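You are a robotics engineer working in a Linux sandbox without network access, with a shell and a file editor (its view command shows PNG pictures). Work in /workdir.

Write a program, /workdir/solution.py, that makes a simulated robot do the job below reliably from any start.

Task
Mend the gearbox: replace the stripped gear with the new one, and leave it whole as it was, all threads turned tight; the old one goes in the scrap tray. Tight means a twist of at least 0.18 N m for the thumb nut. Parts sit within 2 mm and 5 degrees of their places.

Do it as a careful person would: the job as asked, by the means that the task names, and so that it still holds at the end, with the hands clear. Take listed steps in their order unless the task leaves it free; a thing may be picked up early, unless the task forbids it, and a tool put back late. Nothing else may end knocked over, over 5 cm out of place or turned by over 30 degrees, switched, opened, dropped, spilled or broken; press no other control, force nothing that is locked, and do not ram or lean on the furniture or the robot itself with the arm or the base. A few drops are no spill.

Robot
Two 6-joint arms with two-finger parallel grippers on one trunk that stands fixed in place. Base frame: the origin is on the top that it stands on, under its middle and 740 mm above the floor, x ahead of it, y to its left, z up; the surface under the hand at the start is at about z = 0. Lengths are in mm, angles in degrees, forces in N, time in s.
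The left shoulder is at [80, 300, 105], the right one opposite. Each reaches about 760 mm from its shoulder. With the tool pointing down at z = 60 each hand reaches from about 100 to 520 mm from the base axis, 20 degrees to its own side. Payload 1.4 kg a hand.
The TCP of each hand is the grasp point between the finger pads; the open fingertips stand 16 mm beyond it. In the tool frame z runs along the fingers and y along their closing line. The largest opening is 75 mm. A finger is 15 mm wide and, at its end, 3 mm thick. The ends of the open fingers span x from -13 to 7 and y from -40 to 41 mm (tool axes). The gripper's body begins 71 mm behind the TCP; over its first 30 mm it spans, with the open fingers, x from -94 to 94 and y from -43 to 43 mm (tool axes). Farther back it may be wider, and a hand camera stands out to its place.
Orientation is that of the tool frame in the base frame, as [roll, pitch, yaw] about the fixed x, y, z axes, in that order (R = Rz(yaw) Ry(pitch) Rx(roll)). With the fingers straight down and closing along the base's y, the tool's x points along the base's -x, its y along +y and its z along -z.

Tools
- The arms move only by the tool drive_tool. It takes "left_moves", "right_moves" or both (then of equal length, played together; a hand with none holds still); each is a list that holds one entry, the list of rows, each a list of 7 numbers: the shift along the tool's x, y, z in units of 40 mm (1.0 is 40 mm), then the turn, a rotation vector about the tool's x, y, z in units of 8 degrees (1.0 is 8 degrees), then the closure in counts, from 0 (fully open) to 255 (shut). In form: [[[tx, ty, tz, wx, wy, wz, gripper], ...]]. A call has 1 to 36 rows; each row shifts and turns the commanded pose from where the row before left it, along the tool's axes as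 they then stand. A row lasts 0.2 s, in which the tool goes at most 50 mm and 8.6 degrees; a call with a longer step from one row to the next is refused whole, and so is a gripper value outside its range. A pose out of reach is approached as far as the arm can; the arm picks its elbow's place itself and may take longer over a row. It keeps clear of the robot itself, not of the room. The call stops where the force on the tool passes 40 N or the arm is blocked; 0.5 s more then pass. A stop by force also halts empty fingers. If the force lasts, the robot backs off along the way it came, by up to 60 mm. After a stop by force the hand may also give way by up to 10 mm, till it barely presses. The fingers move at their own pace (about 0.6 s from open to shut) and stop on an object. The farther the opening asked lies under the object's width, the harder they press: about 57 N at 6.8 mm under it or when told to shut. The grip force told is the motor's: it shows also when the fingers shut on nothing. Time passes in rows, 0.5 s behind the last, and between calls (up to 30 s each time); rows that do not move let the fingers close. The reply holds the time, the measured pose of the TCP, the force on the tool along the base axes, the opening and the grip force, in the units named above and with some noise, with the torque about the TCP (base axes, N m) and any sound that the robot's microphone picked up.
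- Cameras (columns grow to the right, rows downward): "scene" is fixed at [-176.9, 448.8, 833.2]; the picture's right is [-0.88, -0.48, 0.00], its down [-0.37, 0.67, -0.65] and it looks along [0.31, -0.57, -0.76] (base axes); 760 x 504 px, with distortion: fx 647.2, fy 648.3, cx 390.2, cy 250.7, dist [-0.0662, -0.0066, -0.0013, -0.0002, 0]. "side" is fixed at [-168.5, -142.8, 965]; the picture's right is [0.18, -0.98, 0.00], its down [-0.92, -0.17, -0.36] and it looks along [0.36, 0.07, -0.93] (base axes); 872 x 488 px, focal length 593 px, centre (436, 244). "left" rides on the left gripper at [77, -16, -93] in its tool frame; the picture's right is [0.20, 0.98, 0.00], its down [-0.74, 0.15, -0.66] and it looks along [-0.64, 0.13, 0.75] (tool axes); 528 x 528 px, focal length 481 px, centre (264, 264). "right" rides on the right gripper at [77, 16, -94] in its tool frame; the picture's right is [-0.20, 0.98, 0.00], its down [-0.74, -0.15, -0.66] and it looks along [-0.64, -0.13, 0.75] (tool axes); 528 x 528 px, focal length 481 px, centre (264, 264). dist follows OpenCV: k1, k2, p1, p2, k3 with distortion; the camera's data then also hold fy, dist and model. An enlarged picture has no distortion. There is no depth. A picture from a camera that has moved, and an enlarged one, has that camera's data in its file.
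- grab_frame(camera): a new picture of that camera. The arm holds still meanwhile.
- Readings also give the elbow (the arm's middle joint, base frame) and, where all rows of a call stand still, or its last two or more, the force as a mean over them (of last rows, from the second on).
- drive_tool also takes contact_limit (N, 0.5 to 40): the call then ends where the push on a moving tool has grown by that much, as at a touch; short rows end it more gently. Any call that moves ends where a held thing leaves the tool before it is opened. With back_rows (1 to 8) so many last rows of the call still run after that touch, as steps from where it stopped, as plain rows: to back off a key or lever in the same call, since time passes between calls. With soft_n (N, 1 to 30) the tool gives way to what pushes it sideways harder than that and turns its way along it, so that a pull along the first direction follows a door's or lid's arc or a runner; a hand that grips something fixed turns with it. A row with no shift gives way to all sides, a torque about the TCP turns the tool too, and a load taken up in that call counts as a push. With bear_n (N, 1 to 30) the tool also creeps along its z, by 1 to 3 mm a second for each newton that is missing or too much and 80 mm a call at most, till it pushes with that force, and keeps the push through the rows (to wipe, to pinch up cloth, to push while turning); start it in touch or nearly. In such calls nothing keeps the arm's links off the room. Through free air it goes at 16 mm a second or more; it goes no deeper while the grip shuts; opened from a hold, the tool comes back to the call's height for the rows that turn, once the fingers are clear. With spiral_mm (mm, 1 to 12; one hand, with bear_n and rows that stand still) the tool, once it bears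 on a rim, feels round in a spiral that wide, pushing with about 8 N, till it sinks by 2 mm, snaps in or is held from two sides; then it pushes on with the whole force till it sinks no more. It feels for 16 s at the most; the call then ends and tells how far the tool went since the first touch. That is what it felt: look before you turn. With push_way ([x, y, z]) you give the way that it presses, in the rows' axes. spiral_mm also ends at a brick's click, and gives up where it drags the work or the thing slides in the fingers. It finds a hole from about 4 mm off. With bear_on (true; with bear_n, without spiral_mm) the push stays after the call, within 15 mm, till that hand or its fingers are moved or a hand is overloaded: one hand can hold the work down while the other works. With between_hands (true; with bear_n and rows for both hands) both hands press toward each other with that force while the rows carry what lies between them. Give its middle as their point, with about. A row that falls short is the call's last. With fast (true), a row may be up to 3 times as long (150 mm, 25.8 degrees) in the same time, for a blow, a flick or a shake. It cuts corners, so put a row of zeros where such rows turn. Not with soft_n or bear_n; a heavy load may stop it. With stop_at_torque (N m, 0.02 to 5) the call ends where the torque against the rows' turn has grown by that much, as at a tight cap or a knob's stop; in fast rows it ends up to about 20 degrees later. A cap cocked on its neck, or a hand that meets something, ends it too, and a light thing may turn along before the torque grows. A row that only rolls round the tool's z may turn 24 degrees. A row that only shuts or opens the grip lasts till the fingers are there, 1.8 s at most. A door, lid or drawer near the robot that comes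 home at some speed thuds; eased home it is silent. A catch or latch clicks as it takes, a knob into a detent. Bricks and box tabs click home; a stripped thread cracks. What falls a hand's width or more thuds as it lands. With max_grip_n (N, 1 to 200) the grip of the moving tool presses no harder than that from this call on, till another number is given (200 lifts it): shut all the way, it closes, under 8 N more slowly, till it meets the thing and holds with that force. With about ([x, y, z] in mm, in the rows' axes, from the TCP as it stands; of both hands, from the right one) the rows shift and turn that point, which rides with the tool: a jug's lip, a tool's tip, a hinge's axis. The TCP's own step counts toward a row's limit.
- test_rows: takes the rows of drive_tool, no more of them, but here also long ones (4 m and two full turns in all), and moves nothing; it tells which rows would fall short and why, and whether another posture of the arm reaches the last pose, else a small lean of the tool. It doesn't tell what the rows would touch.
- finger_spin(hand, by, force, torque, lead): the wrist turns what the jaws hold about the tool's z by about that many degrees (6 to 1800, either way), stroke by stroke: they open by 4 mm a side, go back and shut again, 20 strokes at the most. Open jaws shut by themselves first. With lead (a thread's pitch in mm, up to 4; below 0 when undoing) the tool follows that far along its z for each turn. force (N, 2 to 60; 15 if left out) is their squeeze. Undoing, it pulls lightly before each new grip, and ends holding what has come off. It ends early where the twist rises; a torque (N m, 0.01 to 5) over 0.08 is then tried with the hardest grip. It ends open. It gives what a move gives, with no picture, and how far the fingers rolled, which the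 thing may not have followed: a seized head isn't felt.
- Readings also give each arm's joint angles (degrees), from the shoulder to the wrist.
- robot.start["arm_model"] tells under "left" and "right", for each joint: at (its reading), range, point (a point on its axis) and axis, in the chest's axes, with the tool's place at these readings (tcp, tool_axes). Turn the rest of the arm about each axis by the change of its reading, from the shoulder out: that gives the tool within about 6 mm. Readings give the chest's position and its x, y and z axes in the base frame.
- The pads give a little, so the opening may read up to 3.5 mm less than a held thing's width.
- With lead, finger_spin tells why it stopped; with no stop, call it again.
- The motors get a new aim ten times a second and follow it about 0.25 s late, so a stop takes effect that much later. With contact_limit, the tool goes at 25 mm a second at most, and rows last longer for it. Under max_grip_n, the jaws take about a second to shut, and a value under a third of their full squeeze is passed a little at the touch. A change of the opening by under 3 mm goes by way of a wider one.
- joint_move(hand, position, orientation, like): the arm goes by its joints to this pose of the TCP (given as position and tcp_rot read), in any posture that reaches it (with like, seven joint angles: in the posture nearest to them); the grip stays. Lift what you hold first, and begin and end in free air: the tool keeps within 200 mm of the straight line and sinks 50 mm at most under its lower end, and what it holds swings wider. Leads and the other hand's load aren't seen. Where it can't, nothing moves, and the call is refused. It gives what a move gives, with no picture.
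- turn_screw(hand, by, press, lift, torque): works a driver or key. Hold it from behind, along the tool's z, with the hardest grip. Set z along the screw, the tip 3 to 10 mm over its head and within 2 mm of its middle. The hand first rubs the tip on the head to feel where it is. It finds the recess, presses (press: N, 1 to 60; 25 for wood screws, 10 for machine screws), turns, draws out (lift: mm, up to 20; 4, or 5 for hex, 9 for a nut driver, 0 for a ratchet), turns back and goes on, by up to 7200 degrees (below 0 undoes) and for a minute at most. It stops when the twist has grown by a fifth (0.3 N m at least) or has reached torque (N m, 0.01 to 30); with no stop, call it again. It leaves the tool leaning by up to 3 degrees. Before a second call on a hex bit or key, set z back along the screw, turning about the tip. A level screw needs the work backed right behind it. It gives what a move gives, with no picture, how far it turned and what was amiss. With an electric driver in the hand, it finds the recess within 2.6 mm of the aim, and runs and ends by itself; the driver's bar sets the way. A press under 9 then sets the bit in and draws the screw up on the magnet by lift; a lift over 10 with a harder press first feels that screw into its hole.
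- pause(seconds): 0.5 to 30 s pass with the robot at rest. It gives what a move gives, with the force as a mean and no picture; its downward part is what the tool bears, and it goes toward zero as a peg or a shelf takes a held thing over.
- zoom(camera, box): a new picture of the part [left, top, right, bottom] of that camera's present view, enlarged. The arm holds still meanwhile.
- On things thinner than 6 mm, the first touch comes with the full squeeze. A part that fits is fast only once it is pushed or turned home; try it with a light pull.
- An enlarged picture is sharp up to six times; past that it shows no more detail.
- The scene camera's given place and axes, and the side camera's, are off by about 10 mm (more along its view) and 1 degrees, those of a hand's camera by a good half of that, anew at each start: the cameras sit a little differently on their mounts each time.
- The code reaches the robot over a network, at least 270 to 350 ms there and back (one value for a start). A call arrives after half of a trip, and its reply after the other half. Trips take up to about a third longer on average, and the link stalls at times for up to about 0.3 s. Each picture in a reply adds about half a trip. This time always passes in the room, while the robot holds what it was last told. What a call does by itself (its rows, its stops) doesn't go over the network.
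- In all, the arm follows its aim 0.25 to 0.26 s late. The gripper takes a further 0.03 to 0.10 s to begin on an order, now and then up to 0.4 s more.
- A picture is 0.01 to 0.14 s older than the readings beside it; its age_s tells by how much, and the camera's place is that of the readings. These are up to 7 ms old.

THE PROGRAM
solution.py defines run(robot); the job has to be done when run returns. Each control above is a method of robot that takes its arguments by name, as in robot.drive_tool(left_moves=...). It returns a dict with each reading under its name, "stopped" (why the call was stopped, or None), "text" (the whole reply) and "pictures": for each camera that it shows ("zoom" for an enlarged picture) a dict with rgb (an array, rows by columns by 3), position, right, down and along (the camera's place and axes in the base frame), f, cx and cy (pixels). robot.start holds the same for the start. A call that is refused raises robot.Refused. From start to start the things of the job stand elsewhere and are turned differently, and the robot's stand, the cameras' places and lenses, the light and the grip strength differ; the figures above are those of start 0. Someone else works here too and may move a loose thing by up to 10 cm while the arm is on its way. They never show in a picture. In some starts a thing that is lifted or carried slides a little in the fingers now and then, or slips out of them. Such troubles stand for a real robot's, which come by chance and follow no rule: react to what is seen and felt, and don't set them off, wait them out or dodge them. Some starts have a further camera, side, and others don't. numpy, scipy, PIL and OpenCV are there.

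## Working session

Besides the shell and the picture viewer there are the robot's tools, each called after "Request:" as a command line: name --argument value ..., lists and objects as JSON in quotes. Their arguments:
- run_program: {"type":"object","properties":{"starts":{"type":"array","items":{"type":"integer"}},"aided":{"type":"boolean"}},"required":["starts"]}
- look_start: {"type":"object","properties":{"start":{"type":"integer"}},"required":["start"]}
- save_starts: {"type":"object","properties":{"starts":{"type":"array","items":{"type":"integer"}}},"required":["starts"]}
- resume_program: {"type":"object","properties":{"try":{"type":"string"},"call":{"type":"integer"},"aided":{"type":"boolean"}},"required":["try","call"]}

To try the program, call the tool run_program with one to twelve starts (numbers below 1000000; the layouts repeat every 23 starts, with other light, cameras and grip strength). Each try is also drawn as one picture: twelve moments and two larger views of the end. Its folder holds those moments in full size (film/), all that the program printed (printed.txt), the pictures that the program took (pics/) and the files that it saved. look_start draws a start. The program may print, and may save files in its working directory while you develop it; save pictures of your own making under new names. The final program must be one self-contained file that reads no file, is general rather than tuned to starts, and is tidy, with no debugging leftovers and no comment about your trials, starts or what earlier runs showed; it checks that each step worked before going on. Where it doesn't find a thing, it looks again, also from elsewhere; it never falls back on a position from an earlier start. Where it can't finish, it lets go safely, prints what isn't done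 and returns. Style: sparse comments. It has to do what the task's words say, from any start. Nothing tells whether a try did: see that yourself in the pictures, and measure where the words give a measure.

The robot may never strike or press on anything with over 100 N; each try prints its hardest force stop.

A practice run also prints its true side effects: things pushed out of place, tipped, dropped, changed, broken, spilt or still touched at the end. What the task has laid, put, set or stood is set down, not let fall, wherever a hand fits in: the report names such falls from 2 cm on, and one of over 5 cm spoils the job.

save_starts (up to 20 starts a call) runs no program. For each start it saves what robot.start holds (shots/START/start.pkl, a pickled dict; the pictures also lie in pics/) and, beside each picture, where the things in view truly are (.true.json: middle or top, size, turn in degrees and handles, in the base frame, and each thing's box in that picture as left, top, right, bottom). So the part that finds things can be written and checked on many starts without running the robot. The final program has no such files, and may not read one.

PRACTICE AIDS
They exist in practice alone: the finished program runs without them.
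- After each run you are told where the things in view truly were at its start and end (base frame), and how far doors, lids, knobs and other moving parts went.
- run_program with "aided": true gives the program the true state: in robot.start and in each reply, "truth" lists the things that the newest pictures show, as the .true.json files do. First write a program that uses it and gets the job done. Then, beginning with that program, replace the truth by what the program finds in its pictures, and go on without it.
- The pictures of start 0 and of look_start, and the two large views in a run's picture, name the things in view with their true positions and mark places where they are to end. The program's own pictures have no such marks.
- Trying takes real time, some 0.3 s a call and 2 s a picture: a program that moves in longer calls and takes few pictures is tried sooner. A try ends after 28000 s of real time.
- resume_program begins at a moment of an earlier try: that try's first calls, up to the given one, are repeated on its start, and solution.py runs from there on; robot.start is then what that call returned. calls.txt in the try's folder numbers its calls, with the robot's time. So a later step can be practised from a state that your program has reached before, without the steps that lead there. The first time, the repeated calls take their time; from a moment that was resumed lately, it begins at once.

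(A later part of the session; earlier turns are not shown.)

View /workdir/v/a.png

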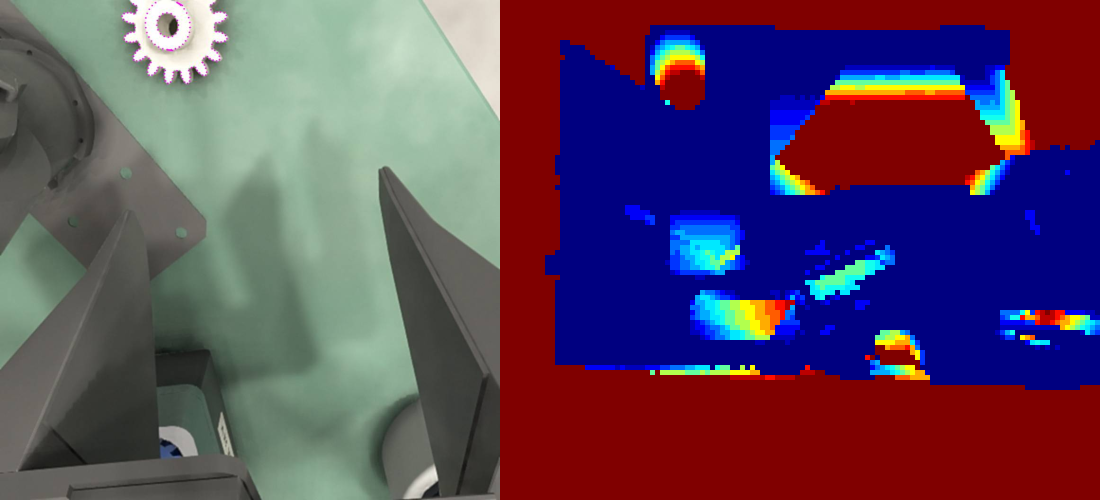

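```bash
cd /workdir && wc -l src/*.py && cat src/a_geom.py src/b_shapes.py src/c_vision.py
```

```text
  110 src/a_geom.py
  158 src/b_shapes.py
  245 src/c_vision.py
   44 src/d_chain.py
  179 src/e_arm.py
  137 src/f_room.py
  236 src/g_sight.py
  443 src/h_job.py
 1552 total
"""Mend the gearbox: swap the stripped gear for the new one and close the box again.

Lengths are in mm, angles in degrees, poses are 4 x 4 matrices in the base frame.
Every part's frame has its origin in the middle of its underside, with z up.
"""
from contextlib import suppress
from functools import cached_property
from itertools import product

import cv2
import numpy as np
from numpy.linalg import inv, norm
from scipy.optimize import least_squares
from scipy.spatial.transform import Rotation

TIGHT = 0.25  # N m; well over the 0.18 asked for, and too little to turn the box


class Trouble(Exception):
    """A step did not work."""


class OutOfReach(Trouble):
    """The arm finds no way to a place."""


class Moved(Trouble):
    """A thing is no longer where it was."""


class Slipped(Trouble):
    """A part is no longer in the fingers, or where it was put."""

    def __init__(self, part, message):
        super().__init__(message)
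        self.part = part


# ---------------------------------------------------------------- poses

def frame(axes=np.eye(3), at=(0, 0, 0)):
    pose = np.eye(4)
    pose[:3, :3], pose[:3, 3] = axes, at
    return pose


def shift(x=0.0, y=0.0, z=0.0):
    return frame(at=(x, y, z))


def turn(x=0.0, y=0.0, z=0.0):
    return frame(cv2.Rodrigues(np.radians([float(x), y, z]))[0])


def twist(pose):
    """The shift and the rotation vector of a pose."""
    return np.r_[pose[:3, 3], Rotation.from_matrix(pose[:3, :3]).as_rotvec(degrees=True)]


def untwist(six):
    return shift(*six[:3]) @ turn(*six[3:])


def put(pose, points):
    return np.asarray(points, float) @ pose[:3, :3].T + pose[:3, 3]


def blend(a, b, share):
    return a @ untwist(share * twist(inv(a) @ b))


def wrap(angle, period=360.0):
    return (angle + period / 2) % period - period / 2


def bearing(vector):
    return np.degrees(np.arctan2(vector[1], vector[0]))


def yaw_of(pose):
    return bearing((pose[0, 0] + pose[1, 1], pose[1, 0] - pose[0, 1]))


def tilt_of(pose):
    return np.degrees(np.arccos(np.clip(pose[2, 2], -1, 1)))


def flat(x, y, yaw=0.0, z=0.0):
    return shift(x, y, z) @ turn(z=yaw)


def upright(pose):
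    """The pose without its yaw."""
    return pose @ turn(z=-yaw_of(pose))


def to_segment(points, a, b):
    along = np.subtract(b, a)
    share = np.clip((points - a) @ along / (along @ along), 0, 1)
    return norm(points - a - share[:, None] * along, axis=1)


def to_block(points, pose, a, b, top):
    over = abs(put(inv(pose), points)) - (a, b, top)
    return norm(np.maximum(over, 0), axis=-1) + np.minimum(over.max(-1), 0)


DOWN = turn(y=180)


# ---------------------------------------------------------------- shapes
# A shape gives samples of its edges (point and tangent) and tells which points are inside it.

def polyline(corners, spacing):
    corners = np.array(corners, float)
    samples = []
    for a, b in zip(corners, corners[1:]):
        count = max(1, round(norm(b - a) / spacing))
        points = a + (np.arange(count)[:, None] + 0.5) / count * (b - a)
        samples.append(np.c_[points, np.tile((b - a) / norm(b - a), (count, 1))])
    return np.vstack(samples)


def circle(radius, z, count, x=0.0, y=0.0):
    angle = (np.arange(count) + 0.5) * 2 * np.pi / count
    c, s = np.cos(angle), np.sin(angle)
    return np.c_[x + radius * c, y + radius * s, 0 * c + z, -s, c, 0 * c]


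def flanks(eye, radius, low, high, spacing=1.5):
    """The two outlines of an upright cylinder."""
    half = np.arccos(min(1.0, radius / (norm(eye[:2]) + 1e-9)))
    angles = np.arctan2(eye[1], eye[0]) + np.array([half, -half])
    return np.vstack([polyline([(x, y, low), (x, y, high)], spacing)
                      for x, y in radius * np.c_[np.cos(angles), np.sin(angles)]])


def rounded(a, b, radius, z, spacing=3.0):
    corners = circle(radius, z, 20)
    corners[:, :2] += np.sign(corners[:, :2]) * (a - radius, b - radius)
    long = [polyline([(radius - a, y, z), (a - radius, y, z)], spacing) for y in (b, -b)]
    short = [polyline([(x, radius - b, z), (x, b - radius, z)], spacing) for x in (a, -a)]
    return np.vstack([corners, *long, *short])


def in_cylinder(p, radius, low, high, x=0.0):
    return ((p[..., 0] - x) ** 2 + p[..., 1] ** 2 < radius ** 2) & (p[..., 2] > low) & (p[..., 2] < high)


def in_block(p, a, b, low, high):
    return (abs(p[..., 0]) < a) & (abs(p[..., 1]) < b) & (p[..., 2] > low) & (p[..., 2] < high)


def carried(pose, edges):
    return np.c_[put(pose, edges[:, :3]), edges[:, 3:] @ pose[:3, :3].T]


class Shape:
    middle = 0.0    # height of the point that a fit turns about
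    faint = 5.0     # the slope of brightness that counts as half an edge
    detail = 1.0    # step of the coarse search
    period = 360.0  # turn after which it looks the same; 0 for a round thing
    rough = 1.0     # how inexact a fit is, compared with the box's
    blocks = ()     # half length, half width and height of the room that it takes


class Group(Shape):
    """Shapes that are fixed to the first one."""

    def __init__(self, first, *others):
        self.members = [(first, np.eye(4)), *others]
        self.middle, self.faint, self.detail = first.middle, first.faint, first.detail

    def edges(self, eye):
        return np.vstack([carried(pose, shape.edges(put(inv(pose), eye))) for shape, pose in self.members])

    def inside(self, p):
        return np.any([shape.inside(put(inv(pose), p)) for shape, pose in self.members], axis=0)


class Fingers(Shape):
    def __init__(self, opening):
        self.opening = opening

    def inside(self, p):
        x, out, z = p[..., 0], abs(p[..., 1]) - self.opening / 2, p[..., 2]
        thick = np.maximum(6.0 - 0.18 * z, 3.2 - 0.42 * z)
        return (z < 16.8) & (x < 7) & (x > 0.9 * z - 20.5) & (out > -1.2) & (out < thick)


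class FingerOutline(Fingers):
    detail = 0.8

    def edges(self, eye):
        one = np.vstack([polyline([(6.26, 19, -40), (6.21, 7.39, -12)], 1.9),
                         polyline([(5.99, 6.11, -5), (6.08, 2.68, 14)], 1.0),
                         polyline([(6.15, 2.2, 15.62), (6.15, 1.2, 15.62)], 0.33),
                         polyline([(2.5, -0.27, 15.95), (-4.5, -0.27, 15.95)], 0.7),
                         polyline([(-6.71, -0.69, 14), (-46.5, 1.57, -30)], 1.65)])
        one[:, 1] += self.opening / 2
        return np.vstack([one, one * (1, -1, 1, 1, -1, 1)])

    def inside(self, p):
        return np.zeros(p.shape[:-1], bool)


class Gear(Shape):
    middle, faint, detail, rough = 10.0, 4.0, 0.7, 4.0
    blocks, grip_height, grip_width = [(21, 21, 20)], 26.0, 18.0

    def __init__(self, teeth):
        self.period, self.radius = 360 / teeth, 1.25 * teeth + 2.5
        tip = self.radius
        side = polyline([(tip - 5.55, 1.75, 8), (tip - 2.95, 2, 8), (tip, 0.78, 8)], 1.45)
        tooth = np.vstack([side, side * (1, -1, 1, 1, -1, 1), (tip, 0, 8, 0, 1, 0)])
        self.outline = np.vstack([*(carried(turn(z=k * self.period), tooth) for k in range(teeth)),
                                  circle(tip - 5.55, 8, teeth), circle(8.95, 20, 32), circle(4.35, 20, 16)])

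    def edges(self, eye):
        return np.vstack([self.outline, flanks(eye, 8.95, 9, 19)])

    def inside(self, p):
        return in_cylinder(p, self.radius - 1.5, 0, 7.8) | in_cylinder(p, 8.7, 0, 19.6)


class Nut(Shape):
    middle, period, rough = 14.0, 0.0, 10.0
    blocks, grip_height, grip_width = [(15, 15, 18)], 20.0, 32.0

    def edges(self, eye):
        return np.vstack([circle(15.15, 17.8, 48), circle(15.7, 5.8, 48), flanks(eye, 15.83, 7, 16)])

    def inside(self, p):
        return in_cylinder(p, 15.3, 5.9, 17.3)


class Cover(Shape):
    middle, faint, period, rough = 10.0, 2.0, 180.0, 2.0
    blocks, grip_height, grip_width = [(82, 40, 4), (12, 12, 16)], 21.5, 26.0

    def edges(self, eye):
        return np.vstack([rounded(82, 40, 8, 4), rounded(82, 40, 8, 0), circle(13, 16, 48),
                          circle(13, 4, 48), circle(3.6, 16, 16), flanks(eye, 13, 5, 15)])

    def inside(self, p):
        return in_cylinder(p, 12.8, 4.1, 15.7)


class Box(Shape):
    middle, detail = 68.0, 1.5
    blocks, stud = [(82, 40, 74), (3, 3, 91)], 91.0
    neighbours = ((12, -35.5), (20, 45.5))  # teeth and x of the gears that stay

    def edges(self, eye):
        return np.vstack([rounded(82, 40, 8.1, 68), rounded(77.26, 33.19, 12.5, 68),
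                          rounded(77.26, 33.19, 12.5, 46.2, 8), flanks(eye, 2.9, 70, 89),
                          *(circle(8.95, 65.9, 24, x) for _, x in self.neighbours)])

    def inside(self, p):
        walls = in_block(p, 79, 39, 0, 67.7) & ~in_block(p, 78, 33.8, 45, 70)
        hubs = [in_cylinder(p, 8.6, 0, 65.5, x) | in_cylinder(p, 1.25 * n, 0, 53.5, x) for n, x in self.neighbours]
        return walls | hubs[0] | hubs[1]


class Tray(Shape):
    period, blocks, floor = 180.0, [(65, 50, 30)], 4.0


# ---------------------------------------------------------------- pictures

MAT = (-0.225, -0.125, 0.0)
LOOSE = (9, 9, 9, 3, 3, 9)


class View:
    """A picture, its camera's pose, and the known things that may block the sight."""

    def __init__(self, picture, pose=None, blockers=()):
        self.rgb = np.ascontiguousarray(picture["rgb"], np.uint8)
        self.f = float(picture["f"])
        self.centre = np.array([picture["cx"], picture["cy"]]) - 0.5
        self.size = np.array(self.rgb.shape[1::-1])
        if picture.get("dist") is not None:
            lens = np.array([[self.f, 0, self.centre[0]], [0, self.f, self.centre[1]], [0, 0, 1]])
            real = lens.copy()
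            real[1, 1] = picture.get("fy", self.f)
            self.rgb = cv2.undistort(self.rgb, real, np.array(picture["dist"], float), None, lens)
        self.pose = camera_pose(picture) if pose is None else pose
        self.blockers = list(blockers)

    def project(self, points):
        local = put(inv(self.pose), points)
        return self.centre + self.f * local[..., :2] / np.maximum(local[..., 2:], 1.0)

    def scale(self, point):
        """Pixels per mm at a point."""
        return self.f / max(put(inv(self.pose), point)[2], 1.0)

    def on_plane(self, pixels, height):
        rays = np.insert((pixels - self.centre) / self.f, 2, 1, axis=-1) @ self.pose[:3, :3].T
        return self.pose[:3, 3] + rays * (height - self.pose[2, 3]) / np.minimum(rays[..., 2:], -1e-3)

    def frames(self, pixels, border=0):
        return ((pixels >= border) & (pixels <= self.size - 1 - border)).all(-1)

    def sees(self, points, blockers=()):
        seen = self.frames(self.project(points), 2)
        rays = self.pose[:3, 3] - points
        rays /= norm(rays, axis=1, keepdims=True)
        steps = np.r_[0.4, 1:30:1.2, 30:130:2.5]
        marched = points[:, None] + rays[:, None] * steps[:, None]
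        for shape, pose in [*self.blockers, *blockers]:
            seen &= ~shape.inside(put(inv(pose), marched)).any(1)
        return seen

    def sample(self, image, pixels, how=cv2.INTER_LINEAR):
        grid = np.asarray(pixels, np.float32)
        if grid.ndim == 2:
            return self.sample(image, grid[:, None], how)[:, 0]
        return cv2.remap(image, grid, None, how)

    @cached_property
    def tones(self):
        """Redness, blueness and lightness, as logarithms, with the green mat as the yardstick."""
        r, g, b = np.log(cv2.GaussianBlur(self.rgb.astype(np.float32), (0, 0), 1.0) + 4).transpose(2, 0, 1)
        tones = np.dstack([r - g, b - g, g])
        few = tones[::4, ::4].reshape(-1, 3)
        mat = few[(few[:, 0] < -0.08) & (few[:, 1] < -0.02) & (norm(few[:, :2] - MAT[:2], axis=1) < 0.17)]
        if len(mat) < 0.03 * len(few):
            return (tones - (0, 0, np.median(few[:, 2]))).transpose(2, 0, 1)
        return (tones - np.median(mat, axis=0) + MAT).transpose(2, 0, 1)

    @cached_property
    def colours(self):
        red, blue, light = self.tones
        mat = np.hypot(red - MAT[0], 1.3 * (blue - MAT[1])) < 0.085
        grey = (abs(red) < 0.13) & (abs(blue) < 0.17)
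        return {"mat": mat & (light > -1.1),
                "amber": (red > 0.18) & (blue < -0.42 * red) & (blue > -3 * red) & (red - blue > 0.5),
                "red": (red > 0.45) & (blue > -0.35 * red),
                "blue": (blue > 0.2) & (blue - red > 0.42),
                "white": grey & (light > 0.05),
                "black": (red > -0.15) & (red < 0.3) & (blue > -0.1) & (light < -0.25)}

    def patches(self, colour, area, height, finest=0.0):
        """Where patches of a colour and of about that area lie, if at that height, and their share of it."""
        mask = cv2.morphologyEx(self.colours[colour].astype(np.uint8), cv2.MORPH_OPEN, np.ones((3, 3), np.uint8))
        _, _, stats, middles = cv2.connectedComponentsWithStats(mask)
        for size, pixel in zip(stats[1:, cv2.CC_STAT_AREA], middles[1:]):
            point = self.on_plane(pixel, height)
            share = size / self.scale(point) ** 2 / area
            if 0.15 < share < 2.2 and self.scale(point) > finest:
                yield point, share

    def share_around(self, colour, point, radii):
        pixels = self.project(np.vstack([circle(r, point[2], 36, *point[:2])[:, :3] for r in radii]))
        return self.sample(self.colours[colour].astype(np.float32), pixels).mean()

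    @cached_property
    def slopes(self):
        smooth = cv2.GaussianBlur(self.rgb.astype(np.float32), (0, 0), 0.7)
        return [cv2.Scharr(smooth, cv2.CV_32F, *way, scale=1 / 32) for way in ((1, 0), (0, 1))]

    @cached_property
    def grain(self):
        return float(np.percentile(norm(self.slopes[0][::3, ::3], axis=2), 45))

    def strength(self, across, along, faint):
        """0 to 1: how surely there is an edge, from the squared slopes across and along it."""
        floor = faint ** 2 + (2.5 * self.grain) ** 2
        return across / (across + floor) * (across / (across + along + 1e-6)) ** 4

    def edge_maps(self, step, faint):
        """Coarse, widened maps of the edges that run in each of eight directions."""
        gx, gy = self.slopes
        xx, xy, yy = (gx * gx).sum(2), (gx * gy).sum(2), (gy * gy).sum(2)
        maps = []
        for angle in np.arange(8) * np.pi / 8:
            c, s = float(np.cos(angle)), float(np.sin(angle))
            across = c * c * xx + 2 * c * s * xy + s * s * yy
            edge = cv2.blur(self.strength(across, xx + yy - across, faint), (3, 3))
            edge = cv2.dilate(edge, np.ones((step | 1,) * 2, np.uint8))[::step, ::step]
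            maps.append(cv2.GaussianBlur(edge, (0, 0), 0.7) - 0.6 * cv2.blur(edge, (11, 11)))
        return np.array(maps)


def camera_pose(picture):
    u, _, v = np.linalg.svd(np.array([picture[k] for k in ("right", "down", "along")], float).T)
    return frame(u @ v, picture["position"])


def visible_edges(view, shape, pose):
    edges = shape.edges(put(inv(pose), view.pose[:3, 3]))
    return edges[view.sees(put(pose, edges[:, :3]), [(shape, pose)])]


def drawn(view, edges, pose):
    """Where edge samples fall in the picture, and their normals there."""
    pixels = view.project(put(pose, edges[:, :3]))
    along = view.project(put(pose, edges[:, :3] + 0.1 * edges[:, 3:])) - pixels
    along /= norm(along, axis=1, keepdims=True) + 1e-9
    return pixels, along[:, ::-1] * (-1, 1)


def edge_peaks(view, pixels, normals, reach, faint):
    """Offsets along the normals, and how surely an edge lies at each."""
    offsets = np.arange(-reach - 0.5, reach + 0.6, 0.25 if reach < 6 else 0.5)
    grid = pixels[:, None] + normals[:, None] * offsets[:, None]
    gx, gy = (view.sample(g, grid, cv2.INTER_CUBIC) for g in view.slopes)
    nx, ny = normals[:, None, :1], normals[:, None, 1:]
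    across, along = ((gx * nx + gy * ny) ** 2).sum(2), ((gx * ny - gy * nx) ** 2).sum(2)
    peak = (across[:, 1:-1] > across[:, 2:]) & (across[:, 1:-1] >= across[:, :-2])
    nearby = cv2.dilate(across.astype(np.float32), np.ones((1, 25 if reach < 6 else 13), np.uint8))
    sure = view.strength(across, along, faint) * np.minimum(1, 6 * across / (nearby + 1e-6))
    return offsets[1:-1], peak * sure[:, 1:-1]


def snap(view, shape, pose, prior, slack, reaches=(6, 4, 3, 3)):
    """Pull a shape's outline onto the picture's edges.

    Slack is how far the pose may stray from the prior, along and about its own axes.
    Gives the pose and the share of the outline that lies on edges.
    """
    pivot = shift(z=shape.middle)
    pose, prior = pose @ pivot, prior @ pivot
    stiff = np.diag(1 / np.square(slack, dtype=float))
    for reach in reaches:
        edges = visible_edges(view, shape, pose @ inv(pivot)) - [0, 0, shape.middle, 0, 0, 0]
        if len(edges) < 25:
            return pose @ inv(pivot), 0.0
        pixels, normals = drawn(view, edges, pose)
        offsets, sure = edge_peaks(view, pixels, normals, reach, shape.faint)
        nudged = [view.project(put(pose @ untwist(e), edges[:, :3])) for e in 0.01 * np.eye(6)]
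        jacobian = ((np.array(nudged) - pixels) * normals).sum(2).T / 0.01
        strayed, move = twist(inv(prior) @ pose), np.zeros(6)
        for blur in np.geomspace(0.4 * reach, max(0.7, 0.18 * reach), 6):
            weight = sure * np.exp(-0.5 * ((offsets - (jacobian @ move)[:, None]) / blur) ** 2)
            weight /= weight.sum(1, keepdims=True) + 0.15
            trust = 0.5 / blur ** 2
            move = np.linalg.solve(trust * (jacobian.T * weight.sum(1)) @ jacobian + stiff,
                                   trust * jacobian.T @ (weight @ offsets) - stiff @ strayed)
        pose = pose @ untwist(move)
    return pose @ inv(pivot), 1.15 * weight.sum() / (len(edges) + 10)


def search(view, shape, guesses, span, keep=3):
    """Slide each guessed pose across the picture by up to span mm; gives the best few."""
    scale = view.scale(put(guesses[0], (0, 0, shape.middle)))
    step = int(np.clip(round(shape.detail * scale), 1, 6))
    reach = int(min(span * scale, 320) / step) + 1
    maps = np.pad(view.edge_maps(step, shape.faint), ((0, 0), (reach, reach + 1), (reach, reach + 1)))
    found = []
    for guess in guesses:
        edges = visible_edges(view, shape, guess)
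        pixels, normals = drawn(view, edges, guess)
        ways = np.round(bearing(normals.T) / 22.5).astype(int) % 8
        votes = np.zeros((2 * reach + 1,) * 2, np.float32)
        for way, (u, v) in zip(ways, np.round(pixels / step).astype(int)):
            votes += maps[way, v:v + 2 * reach + 1, u:u + 2 * reach + 1]
        slide = (np.array(np.unravel_index(votes.argmax(), votes.shape))[::-1] - reach) * step
        middle = put(guess, (0, 0, shape.middle))
        moved = view.on_plane(view.project(middle) + slide, middle[2]) - middle
        found.append((votes.max() / (len(edges) + 40), shift(*moved) @ guess))
    return [pose for _, pose in sorted(found, key=lambda f: -f[0])[:keep]]


def locate(view, shape, guesses, span, slack, keep=3):
    fits = [snap(view, shape, pose, pose, slack, (12, 8, 5, 3, 3))
            for pose in search(view, shape, guesses, span, keep)]
    return max(fits, key=lambda fit: fit[1])


def refit(view, shape, pose, span=12.0, slack=LOOSE):
    """The best fit near a pose, which keeps its yaw as far as the shape's symmetry allows."""
    yaws = np.arange(-3, 3) * shape.period / 6 if 0 < shape.period < 90 else (-3, 0, 3) if shape.period else (0,)
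    fit = snap(view, shape, pose, pose, slack, (8, 5, 3, 3))
    if fit[1] < 0.85:
        guesses = [pose @ flat(0, 0, yaw, z) for yaw in yaws for z in (-10, -5, 0, 5, 10)]
        fit = max(fit, locate(view, shape, guesses, span, slack), key=lambda f: f[1])
    if 0.3 < fit[1] < 0.7:
        middle = shift(z=shape.middle)
        guesses = [fit[0] @ middle @ untwist((0, 0, z, x, y, 0)) @ inv(middle)
                   for x, y, z in product((-4, 0, 4), (-4, 0, 4), (-6, 0, 6))]
        fit = max(fit, locate(view, shape, guesses, span, slack), key=lambda f: f[1])
    return unturned(shape, fit[0], pose), fit[1]


def silhouette(view, shape, colour, guess):
    """Fit a block that stands on the mat to the pixels of its colour. Gives the pose and how well they agree."""
    a, b, top = shape.blocks[0]
    start, pixels = np.r_[guess[:2, 3], yaw_of(guess)], np.indices(view.size // 8).reshape(2, -1).T * 8
    rays = np.array([view.on_plane(pixels, z) * (1, 1, 0) for z in (0, top / 2, top)])
    near = norm(rays[1, :, :2] - start[:2], axis=1) < 2.5 * a
    own, mat = (view.colours[name][pixels[near, 1], pixels[near, 0]] for name in (colour, "mat"))

    def outside(place):
        return to_block(rays[:, near], flat(*place), a - 10, b - 10, 999).min(0) - 10

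    def misfit(place):
        return np.r_[np.maximum(outside(place) * (1.0 * own - mat), 0), 0.03 * (place - start)]

    place = least_squares(misfit, start, loss="cauchy", f_scale=6.0, max_nfev=25).x
    inside = outside(place) < 0
    agreed = (own & inside).sum()
    enough = min(1.0, agreed * (8 / view.scale(np.r_[place[:2], top])) ** 2 / (a * b))
    return flat(*place), enough * (agreed / (own.sum() + (mat & inside).sum() + 1)) ** 3


def unturned(shape, pose, like):
    turned = yaw_of(inv(like) @ pose)
    return pose @ turn(z=(wrap(turned, shape.period) if shape.period else 0) - turned)
```

```bash
cd /workdir && cat src/d_chain.py src/e_arm.py src/f_room.py
```

```text
# ---------------------------------------------------------------- the arm's geometry

class Chain:
    """Kinematics of one arm, with its six moving joints."""

    UPPER, FORE, CRANK, WRIST = 264.0, np.hypot(60, 245), np.degrees(np.arctan2(60, 245)), 74.0
    SHOULDER, TOOL = shift(20, 0, 105), shift(44, 0, 166.2)

    def __init__(self, model, side):
        self.side = side
        self.foot = np.array(model["point"][0][:2], float)
        self.limits = np.delete(np.array(model["range"], float), 2, axis=0)

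    def frames(self, q):
        """Elbow, wrist and tool."""
        shoulder = flat(*self.foot, self.side * q[0]) @ self.SHOULDER
        elbow = shoulder @ turn(y=q[1]) @ shift(z=self.UPPER)
        wrist = elbow @ turn(y=q[2] - self.CRANK) @ shift(z=self.FORE)
        hand = wrist @ turn(y=q[3] + self.CRANK) @ shift(z=self.WRIST) @ turn(x=self.side * (q[4] - 90))
        return elbow, wrist, hand @ turn(z=self.side * q[5]) @ self.TOOL

    def pose(self, q):
        return self.frames(q)[2]

    def joints(self, pose):
        """The joint angles for a pose, whatever their limits; beyond reach, the stretched arm."""
        hand = (pose @ inv(self.TOOL))[:3, 3]
        swing = bearing(hand[:2] - self.foot)
        axes = turn(z=-swing) @ pose
        pitch = np.arctan2(axes[0, 2], axes[2, 2]) % (2 * np.pi)
        out = norm(hand[:2] - self.foot) - self.SHOULDER[0, 3] - self.WRIST * np.sin(pitch)
        up = hand[2] - self.SHOULDER[2, 3] - self.WRIST * np.cos(pitch)
        cosine = (out ** 2 + up ** 2 - self.UPPER ** 2 - self.FORE ** 2) / (2 * self.UPPER * self.FORE)
        bend = np.arccos(np.clip(cosine, -1, 1))
        lean = np.arctan2(out, up) - np.arctan2(self.FORE * np.sin(bend), self.UPPER + self.FORE * np.cos(bend))
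        angles = np.degrees([lean, bend, pitch - lean - bend]) + (0, self.CRANK, -self.CRANK)
        sideways = -np.degrees(np.arcsin(np.clip(axes[1, 2], -1, 1)))
        return np.r_[self.side * swing, angles, 90 + self.side * sideways, self.side * bearing(axes[1, 1::-1])]

    def room(self, q):
        """How far the joint nearest to its limit is from it."""
        return min((q - self.limits[:, 0]).min(), (self.limits[:, 1] - q).min(), q[2] - 2 * self.CRANK)


# ---------------------------------------------------------------- one arm

WIDEST = 75.0


class Arm:
    """An arm's readings, what it has learnt about their errors, and its plain moves."""

    def __init__(self, robot, hand):
        self.robot, self.hand = robot, hand
        self.chain = Chain(robot.start["arm_model"][hand], 1 if hand == "right" else -1)
        self.read(robot.start)
        self.opening = WIDEST
        self.given_mount = inv(self.chain.pose(self.q)) @ camera_pose(robot.start["pictures"][hand])
        self.mount, self.mount_score = self.given_mount, 0.0
        # Offsets of the joints and of the tool, then x, y and yaw of the thing being watched.
        self.errors = np.zeros(12)
        self.doubt = np.diag(np.square([1.2, 1, 1, 3, 3, 3, 1, 1, 3, 0, 0, 0]))
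        self.watched = self.held = self.grip = None
        usual = self.chain.joints(shift(*self.chain.foot + (300, 0), 80) @ DOWN)
        self.correct(lambda errors: (self.pose_at(usual, errors) - self.chain.pose(usual))[:3, 3], [2.5] * 3)

    def read(self, reply):
        def value(name):
            return np.array(reply[f"{self.hand}_{name}"], float)
        axes = Rotation.from_euler("xyz", value("tcp_rot"), degrees=True).as_matrix()
        self.q = self.chain.joints(frame(axes, value("position")))
        self.force, self.torque = value("force"), value("torque")
        self.width, self.squeeze = float(value("gripper_width")), float(value("finger_force"))

    def pose_at(self, q, errors=None):
        errors = self.errors if errors is None else errors
        return self.chain.pose(q + errors[:6]) @ shift(*errors[6:9])

    @property
    def pose(self):
        return self.pose_at(self.q)

    def joints(self, pose):
        return self.chain.joints(pose @ shift(*-self.errors[6:9])) - self.errors[:6]

    def eased(self, pose):
        """The pose, leant outward as far as the wrist needs."""
        out = turn(z=bearing(pose[:2, 3] - self.chain.foot))
        for lean in range(0, 45, 3):
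            leant = frame((out @ turn(y=-lean) @ out.T @ pose)[:3, :3], pose[:3, 3])
            if self.joints(leant)[3] < self.chain.limits[3, 1] - 6:
                break
        return leant

    # ---- seeing

    def view(self):
        picture = self.robot.grab_frame(camera=self.hand)["pictures"][self.hand]
        self.q = self.chain.joints(camera_pose(picture) @ inv(self.given_mount))
        if self.mount_score < 0.8 and self.width > WIDEST - 0.5:
            self.find_mount(picture)
        return View(picture, self.pose @ self.mount, [(Fingers(self.width), self.pose)])

    def find_mount(self, picture):
        """The open fingers in the picture tell how the camera truly sits."""
        view = View(picture, DOWN @ self.given_mount)
        guesses = [DOWN @ shift(x, 0, z) for x in (0, -7, 7, -14, 14) for z in range(-18, 19, 3)]
        pose, score = locate(view, FingerOutline(WIDEST), guesses, 22, (5, 5, 5, 0.6, 0.6, 0.6), 6)
        if score > max(self.mount_score, 0.6):
            self.mount, self.mount_score = inv(pose) @ view.pose, score

    def correct(self, misfit, spread):
        """Kalman step toward errors that make the misfit vanish."""
        miss = misfit(self.errors)
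        slope = np.array([misfit(self.errors + e) - miss for e in 0.01 * np.eye(12)]).T / 0.01
        gain = self.doubt @ slope.T @ inv(slope @ self.doubt @ slope.T + np.diag(np.square(spread)))
        self.errors -= gain @ miss
        self.doubt -= gain @ slope @ self.doubt

    def learn(self, thing, pose):
        """A thing that stands level on the mat shows how far the readings are off."""
        in_tool, middle = inv(self.pose) @ pose, shift(z=thing.shape.middle)

        def misfit(errors):
            seen = self.pose_at(self.q, errors) @ in_tool @ middle
            return np.r_[seen[:2, 3] - errors[9:11], wrap(yaw_of(seen) - errors[11]),
                         seen[2, 3] - middle[2, 3], np.degrees(seen[:2, 2])]

        if self.watched is not thing or abs(misfit(self.errors)[:3] / (12, 12, 4)).max() > 1:
            self.errors[9:] += misfit(self.errors)[:3]
            self.doubt[9:], self.doubt[:, 9:], self.doubt[9:, 9:] = 0, 0, 1e4 * np.eye(3)
        self.doubt[:6, :6] += 0.06 ** 2 * np.eye(6)
        self.correct(misfit, thing.shape.rough * np.array([0.5, 0.5, 0.2, 0.7, 0.2, 0.2]))
        self.watched = thing
        return self.pose @ in_tool

    # ---- moving

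    def spaced(self, path, pace=40.0, spin=8.0, most=None):
        """Joint angles for rows of even length along a path in joint space."""
        fine = [path[0]]
        for a, b in zip(path, path[1:]):
            fine += list(np.linspace(a, b, int(abs(b - a).max() / 6) + 2)[1:])
        poses = [self.chain.pose(q) for q in fine]
        steps = np.array([twist(inv(a) @ b) for a, b in zip(poses, poses[1:])])
        clock = np.r_[0, np.cumsum(np.maximum(norm(steps[:, :3], axis=1) / pace, norm(steps[:, 3:], axis=1) / spin))]
        ticks = np.linspace(0, clock[-1], min(int(clock[-1]) + 1, most or 1000) + 1)[1:]
        return list(np.array([np.interp(ticks, clock, joint) for joint in np.transpose(fine)]).T)

    def moves(self, aims, openings=None):
        """Rows count from the measured pose, which makes up for what the joints trail."""
        poses = [self.chain.pose(q) for q in (self.q, *aims)]
        rows = [[*(twist(inv(a) @ b) / (40, 40, 40, 8, 8, 8)).round(5).tolist(), round(255 * (1 - opening / WIDEST))]
                for a, b, opening in zip(poses, poses[1:], openings or [self.opening] * len(aims))]
        return {f"{self.hand}_moves": [rows]}

    def drive(self, aims, openings=None, **options):
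        """One call. Tells whether it ran to its end."""
        reply = self.robot.drive_tool(**self.moves(aims, openings), **options)
        self.read(reply)
        whole = not reply["stopped"] and "out of reach" not in reply["text"]
        if openings:
            self.opening = openings[-1] if whole else min(openings, key=lambda o: abs(o - self.width))
        if self.held and not self.holds(self.held):
            part, self.held = self.held, None
            part.pose = self.pose @ self.grip
            raise Slipped(part, f"the {part.name} slipped out of the fingers")
        if not whole and not options.keys() & {"contact_limit", "stop_at_torque", "spiral_mm"}:
            raise Trouble(f"the {self.hand} arm was stopped: {reply['stopped'] or 'out of reach'}")
        return whole

    def follow(self, path, pace=40.0, spin=8.0, **options):
        while path:
            path = self.spaced([self.q, *path], pace, spin)
            if not self.drive(path[:36], **options):
                return False
            del path[:36]
        return True

    def objection(self, path):
        """What the robot has against a path, if anything."""
        text = self.robot.test_rows(**self.moves(self.spaced([self.q, *path], 20.0, most=36)))["text"]
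        return text if "fall short" in text else ""

    def line(self, goal, start=None):
        start = self.pose if start is None else start
        count = int(abs(twist(inv(start) @ goal)).max() / 15) + 1
        return [self.joints(blend(start, goal, k / count)) for k in range(1, count + 1)]

    def settle(self, goal, within=0.6, tries=4):
        """Go straight to a pose in free air, and again till the hand is there."""
        for attempt in range(tries):
            self.follow(self.line(goal), pace=15.0, spin=6.0)
            off = twist(inv(goal) @ self.pose)
            if norm(off[:3]) > (9 if attempt else 16):
                raise Trouble(f"the {self.hand} hand does not get to its place")
            if max(norm(off[:2]), abs(off[2]) / 1.5, norm(off[3:])) < within:
                return

    def feel(self, goal, limit=4.0, pace=3.0):
        """Go straight toward a pose till something is touched. Tells whether the way was free."""
        return self.follow(self.line(goal), pace=pace, spin=2.0, contact_limit=limit)

    def rise(self, height):
        self.follow(self.line(self.eased(shift(z=height) @ self.pose)), pace=12.0)

    def open(self, opening):
        self.held = None
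        if abs(opening - self.opening) > 1:
            self.drive([self.q], [opening])

    def holds(self, part):
        return self.squeeze > 6 and -5 < self.width - part.shape.grip_width < 4

    def shut(self, part):
        """Close only a little under the part's width, so that nothing thinner can be caught."""
        self.watched = None
        self.drive([self.q] * 2, [part.shape.grip_width - 8.5] * 2)
        if not self.holds(part):
            raise Trouble(f"the fingers did not get hold of the {part.name}")
        self.held, self.grip = part, inv(self.pose) @ part.pose


# ---------------------------------------------------------------- the room, and ways through it

PARKED = np.array([-40.0, -15, 105, 78, 90, 0])


class Room:
    """What may be in the way: the robot, the things of the job, and whatever hides the mat."""

    CELL, CORNER, CELLS = 10.0, np.array([-300.0, -800.0]), (100, 160)

    def __init__(self, arms, things):
        self.arms, self.things = arms, things
        self.grid = np.indices(self.CELLS).transpose(1, 2, 0) * self.CELL + self.CORNER
        self.carved, self.misplaced = {}, {}
        self.heights = self.strange = self.padded = np.full(self.CELLS, 400, np.float32)

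    def carve(self, view, camera="hands"):
        """Nothing stands higher than a ray that reaches the mat."""
        doubt = cv2.getStructuringElement(cv2.MORPH_ELLIPSE, (17, 17))
        mat = cv2.erode(cv2.medianBlur(view.colours["mat"].astype(np.uint8), 5), doubt)
        heights = self.carved.setdefault(camera, np.full(self.CELLS, 400, np.float32))
        for z in (*range(0, 100, 15), *range(100, int(min(300, view.pose[2, 3] - 20)), 20)):
            free = view.sample(mat, view.project(np.insert(self.grid, 2, z, axis=2)), cv2.INTER_NEAREST)
            heights[(free > 0) & (heights > z)] = z
        maps = [np.roll(h, np.round(self.misplaced.get(name, np.zeros(2)) / -self.CELL).astype(int), (0, 1))
                for name, h in self.carved.items()]
        self.heights = np.min(maps, axis=0)
        # The cameras disagree by more than a small thing's size, so one camera's word counts for it.
        for one in maps:
            _, labels, stats, _ = cv2.connectedComponentsWithStats((one > 0).astype(np.uint8))
            self.heights[(stats[:, cv2.CC_STAT_AREA] < 40)[labels] & (self.heights < 30)] = 30
        self.strange = np.where(self.covered(self.lying(), 35), 0, self.heights)
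        self.padded = cv2.dilate(self.strange, cv2.getStructuringElement(cv2.MORPH_ELLIPSE, (5, 5)))

    def covered(self, things, margin):
        points, cells = np.insert(self.grid, 2, 0, axis=2).reshape(-1, 3), np.zeros(self.CELLS, bool)
        for thing in things:
            below = flat(*thing.pose[:2, 3], yaw_of(thing.pose))
            cells |= to_block(points, below, *thing.shape.blocks[0]).reshape(self.CELLS) < margin
        return cells

    def cells(self, points):
        index = np.round((np.asarray(points)[..., :2] - self.CORNER) / self.CELL).astype(int)
        return tuple(np.moveaxis(np.clip(index, 0, np.subtract(self.CELLS, 1)), -1, 0))

    def lying(self, but=()):
        return [t for t in self.things if t.pose is not None and t not in (*but, *(a.held for a in self.arms))]

    def crowding(self, arm, q, but=()):
        """A cost for how near the hand, its load and the forearm come to things."""
        half, pose = max(arm.opening, 15) / 2, arm.pose_at(q)
        balls = [(-50, 0, -62, 37), (-44, 0, -150, 65), (86, 16 * arm.chain.side, -88, 15)]
        for s in (1, -1):
            balls += [(0, s * half, 10, 7), (-5, s * (half + 5), -25, 16), (-82, s * 31, -55, 14)]
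        if arm.held:
            a, b, _ = arm.held.shape.blocks[0]
            corners = put(arm.grip, list(product(np.linspace(6 - a, a - 6, int(a // 20) + 1), (6 - b, b - 6), [5])))
            balls += [(*corner, 6) for corner in corners]
        elbow, wrist, _ = (f[:3, 3] for f in arm.chain.frames(q))
        points = np.vstack([put(pose, np.array(balls)[:, :3]), np.linspace(wrist, elbow, 5)])
        radii = np.r_[np.array(balls)[:, 3], [40] * 5]
        own = [to_segment(points, (0, 0, 0), (0, 0, 53)) - 44, to_segment(points, (0, 0, 70), (-157, 0, 537)) - 21,
               *(to_segment(points, (*a.chain.foot, 0), (*a.chain.foot, 68)) - 62 for a in self.arms),
               np.r_[to_segment(points[:-5], (*arm.chain.foot, 105), elbow) - 45, [99] * 5]]
        things = [to_block(points, t.pose, *block) for t in self.lying(but) for block in t.shape.blocks]
        gaps = np.min(own + things, axis=0) - radii
        sunk = self.padded[self.cells(points)] + 10 + radii - points[:, 2]
        return 2 * np.square(np.maximum(1 - gaps / 22, 0)).sum() + 0.5 * np.clip(sunk / 30, 0, 1).sum()

    def routes(self, arm, goal, but):
        """Ways up, over and down to a pose, the clearest first."""
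        def column(pose, top):
            rises = np.linspace(0, max(top - pose[2, 3], 0), int(max(top - pose[2, 3], 0) / 30) + 2)[1:]
            return [arm.joints(arm.eased(shift(z=rise) @ pose)) for rise in rises if rise > 1]

        ways = []
        for top, pulled in product((0, 75, 110, 145, 180, 220), (False, True)):
            up, down = [arm.q, *column(arm.pose, top)], [*column(goal, top)[::-1], arm.joints(goal)]
            if pulled and top > 100:
                up += [np.r_[q[0], PARKED[1:5], q[5]] for q in np.linspace(up[-1], down[0], 5)[[1, 3]]]
            elif pulled:
                continue
            samples = arm.spaced(up + down, 30.0, 15.0)
            aloft = sum(arm.pose_at(q)[2, 3] for q in samples) / 400 if arm.held else 0
            ways.append((aloft + sum(0.08 + self.crowding(arm, q, but) for q in samples), up[1:] + down))
        return [way for _, way in sorted(ways, key=lambda w: w[0])]

    def ranked(self, arm, plans, but=()):
        """Plans (cost, poses, label) that lie within the joints' limits, the best first."""
        found = []
        for cost, poses, label in plans:
            path = [arm.joints(pose) for pose in poses]
            room = min(arm.chain.room(q) for q in path)
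            if room > 3:
                cost += max(self.crowding(arm, q, but) for q in path) + 2 / room + (path[0][5] / 250) ** 2
                found.append((cost, poses, label))
        return sorted(found, key=lambda plan: plan[0])

    def approach(self, arm, plans, but=(), dearest=30.0):
        """Go to the first pose of the best plan that the robot can follow to its end. Gives its label."""
        for cost, poses, label in self.ranked(arm, plans, but)[:60]:
            onward = [q for a, b in zip(poses, poses[1:]) for q in arm.line(b, a)]
            if cost > dearest or "no clear posture" in arm.objection([arm.joints(poses[0]), *onward]):
                continue
            for way in self.routes(arm, poses[0], ())[:4]:
                if not arm.objection(way + onward):
                    arm.follow(way, pace=30.0 if arm.held else 38.0)
                    return label
        raise OutOfReach(f"the {arm.hand} hand finds no way there")

    def park(self, arm):
        if abs(arm.q - PARKED).max() > 5:
            self.approach(arm, [(0, [arm.pose_at(PARKED)], None)])

    def free_spots(self, part, arms, near):
        """Poses on bare mat in easy reach of these arms, the best first, with their costs."""
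        free = (self.heights == 0) & ~self.covered(self.lying([part]), 15)
        clear = cv2.distanceTransform(free.astype(np.uint8), cv2.DIST_L2, 5) * self.CELL
        a, b, _ = part.shape.blocks[0]
        headroom = cv2.distanceTransform((self.strange < 130).astype(np.uint8), cv2.DIST_L2, 5) * self.CELL
        cost = norm(self.grid - near[:2], axis=2) / 400 + np.maximum(130 - headroom, 0) / 50
        for arm in arms:
            offset = self.grid - arm.chain.foot
            cost += np.maximum(abs(norm(offset, axis=2) - 270) - 60, 0) / 60 + np.maximum(20 - offset[..., 0], 0) / 60
        spots = []
        for yaw in range(0, 180, 30) if a > b else (0,):
            ends = [self.grid + s * (a - b) * turn(z=yaw)[:2, 0] for s in (-1, 0, 1)]
            margin = np.min([clear[self.cells(end)] for end in ends], axis=0) - 1.25 * b
            total = np.where(margin > 0, cost + np.maximum(40 - margin, 0) / 15, np.inf)
            for _ in range(3):
                best = np.unravel_index(total.argmin(), self.CELLS)
                if np.isfinite(total[best]):
                    spots.append((total[best], flat(*self.grid[best], yaw)))
                    total[norm(self.grid - self.grid[best], axis=2) < 60] = np.inf
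        return sorted(spots, key=lambda spot: spot[0])
```

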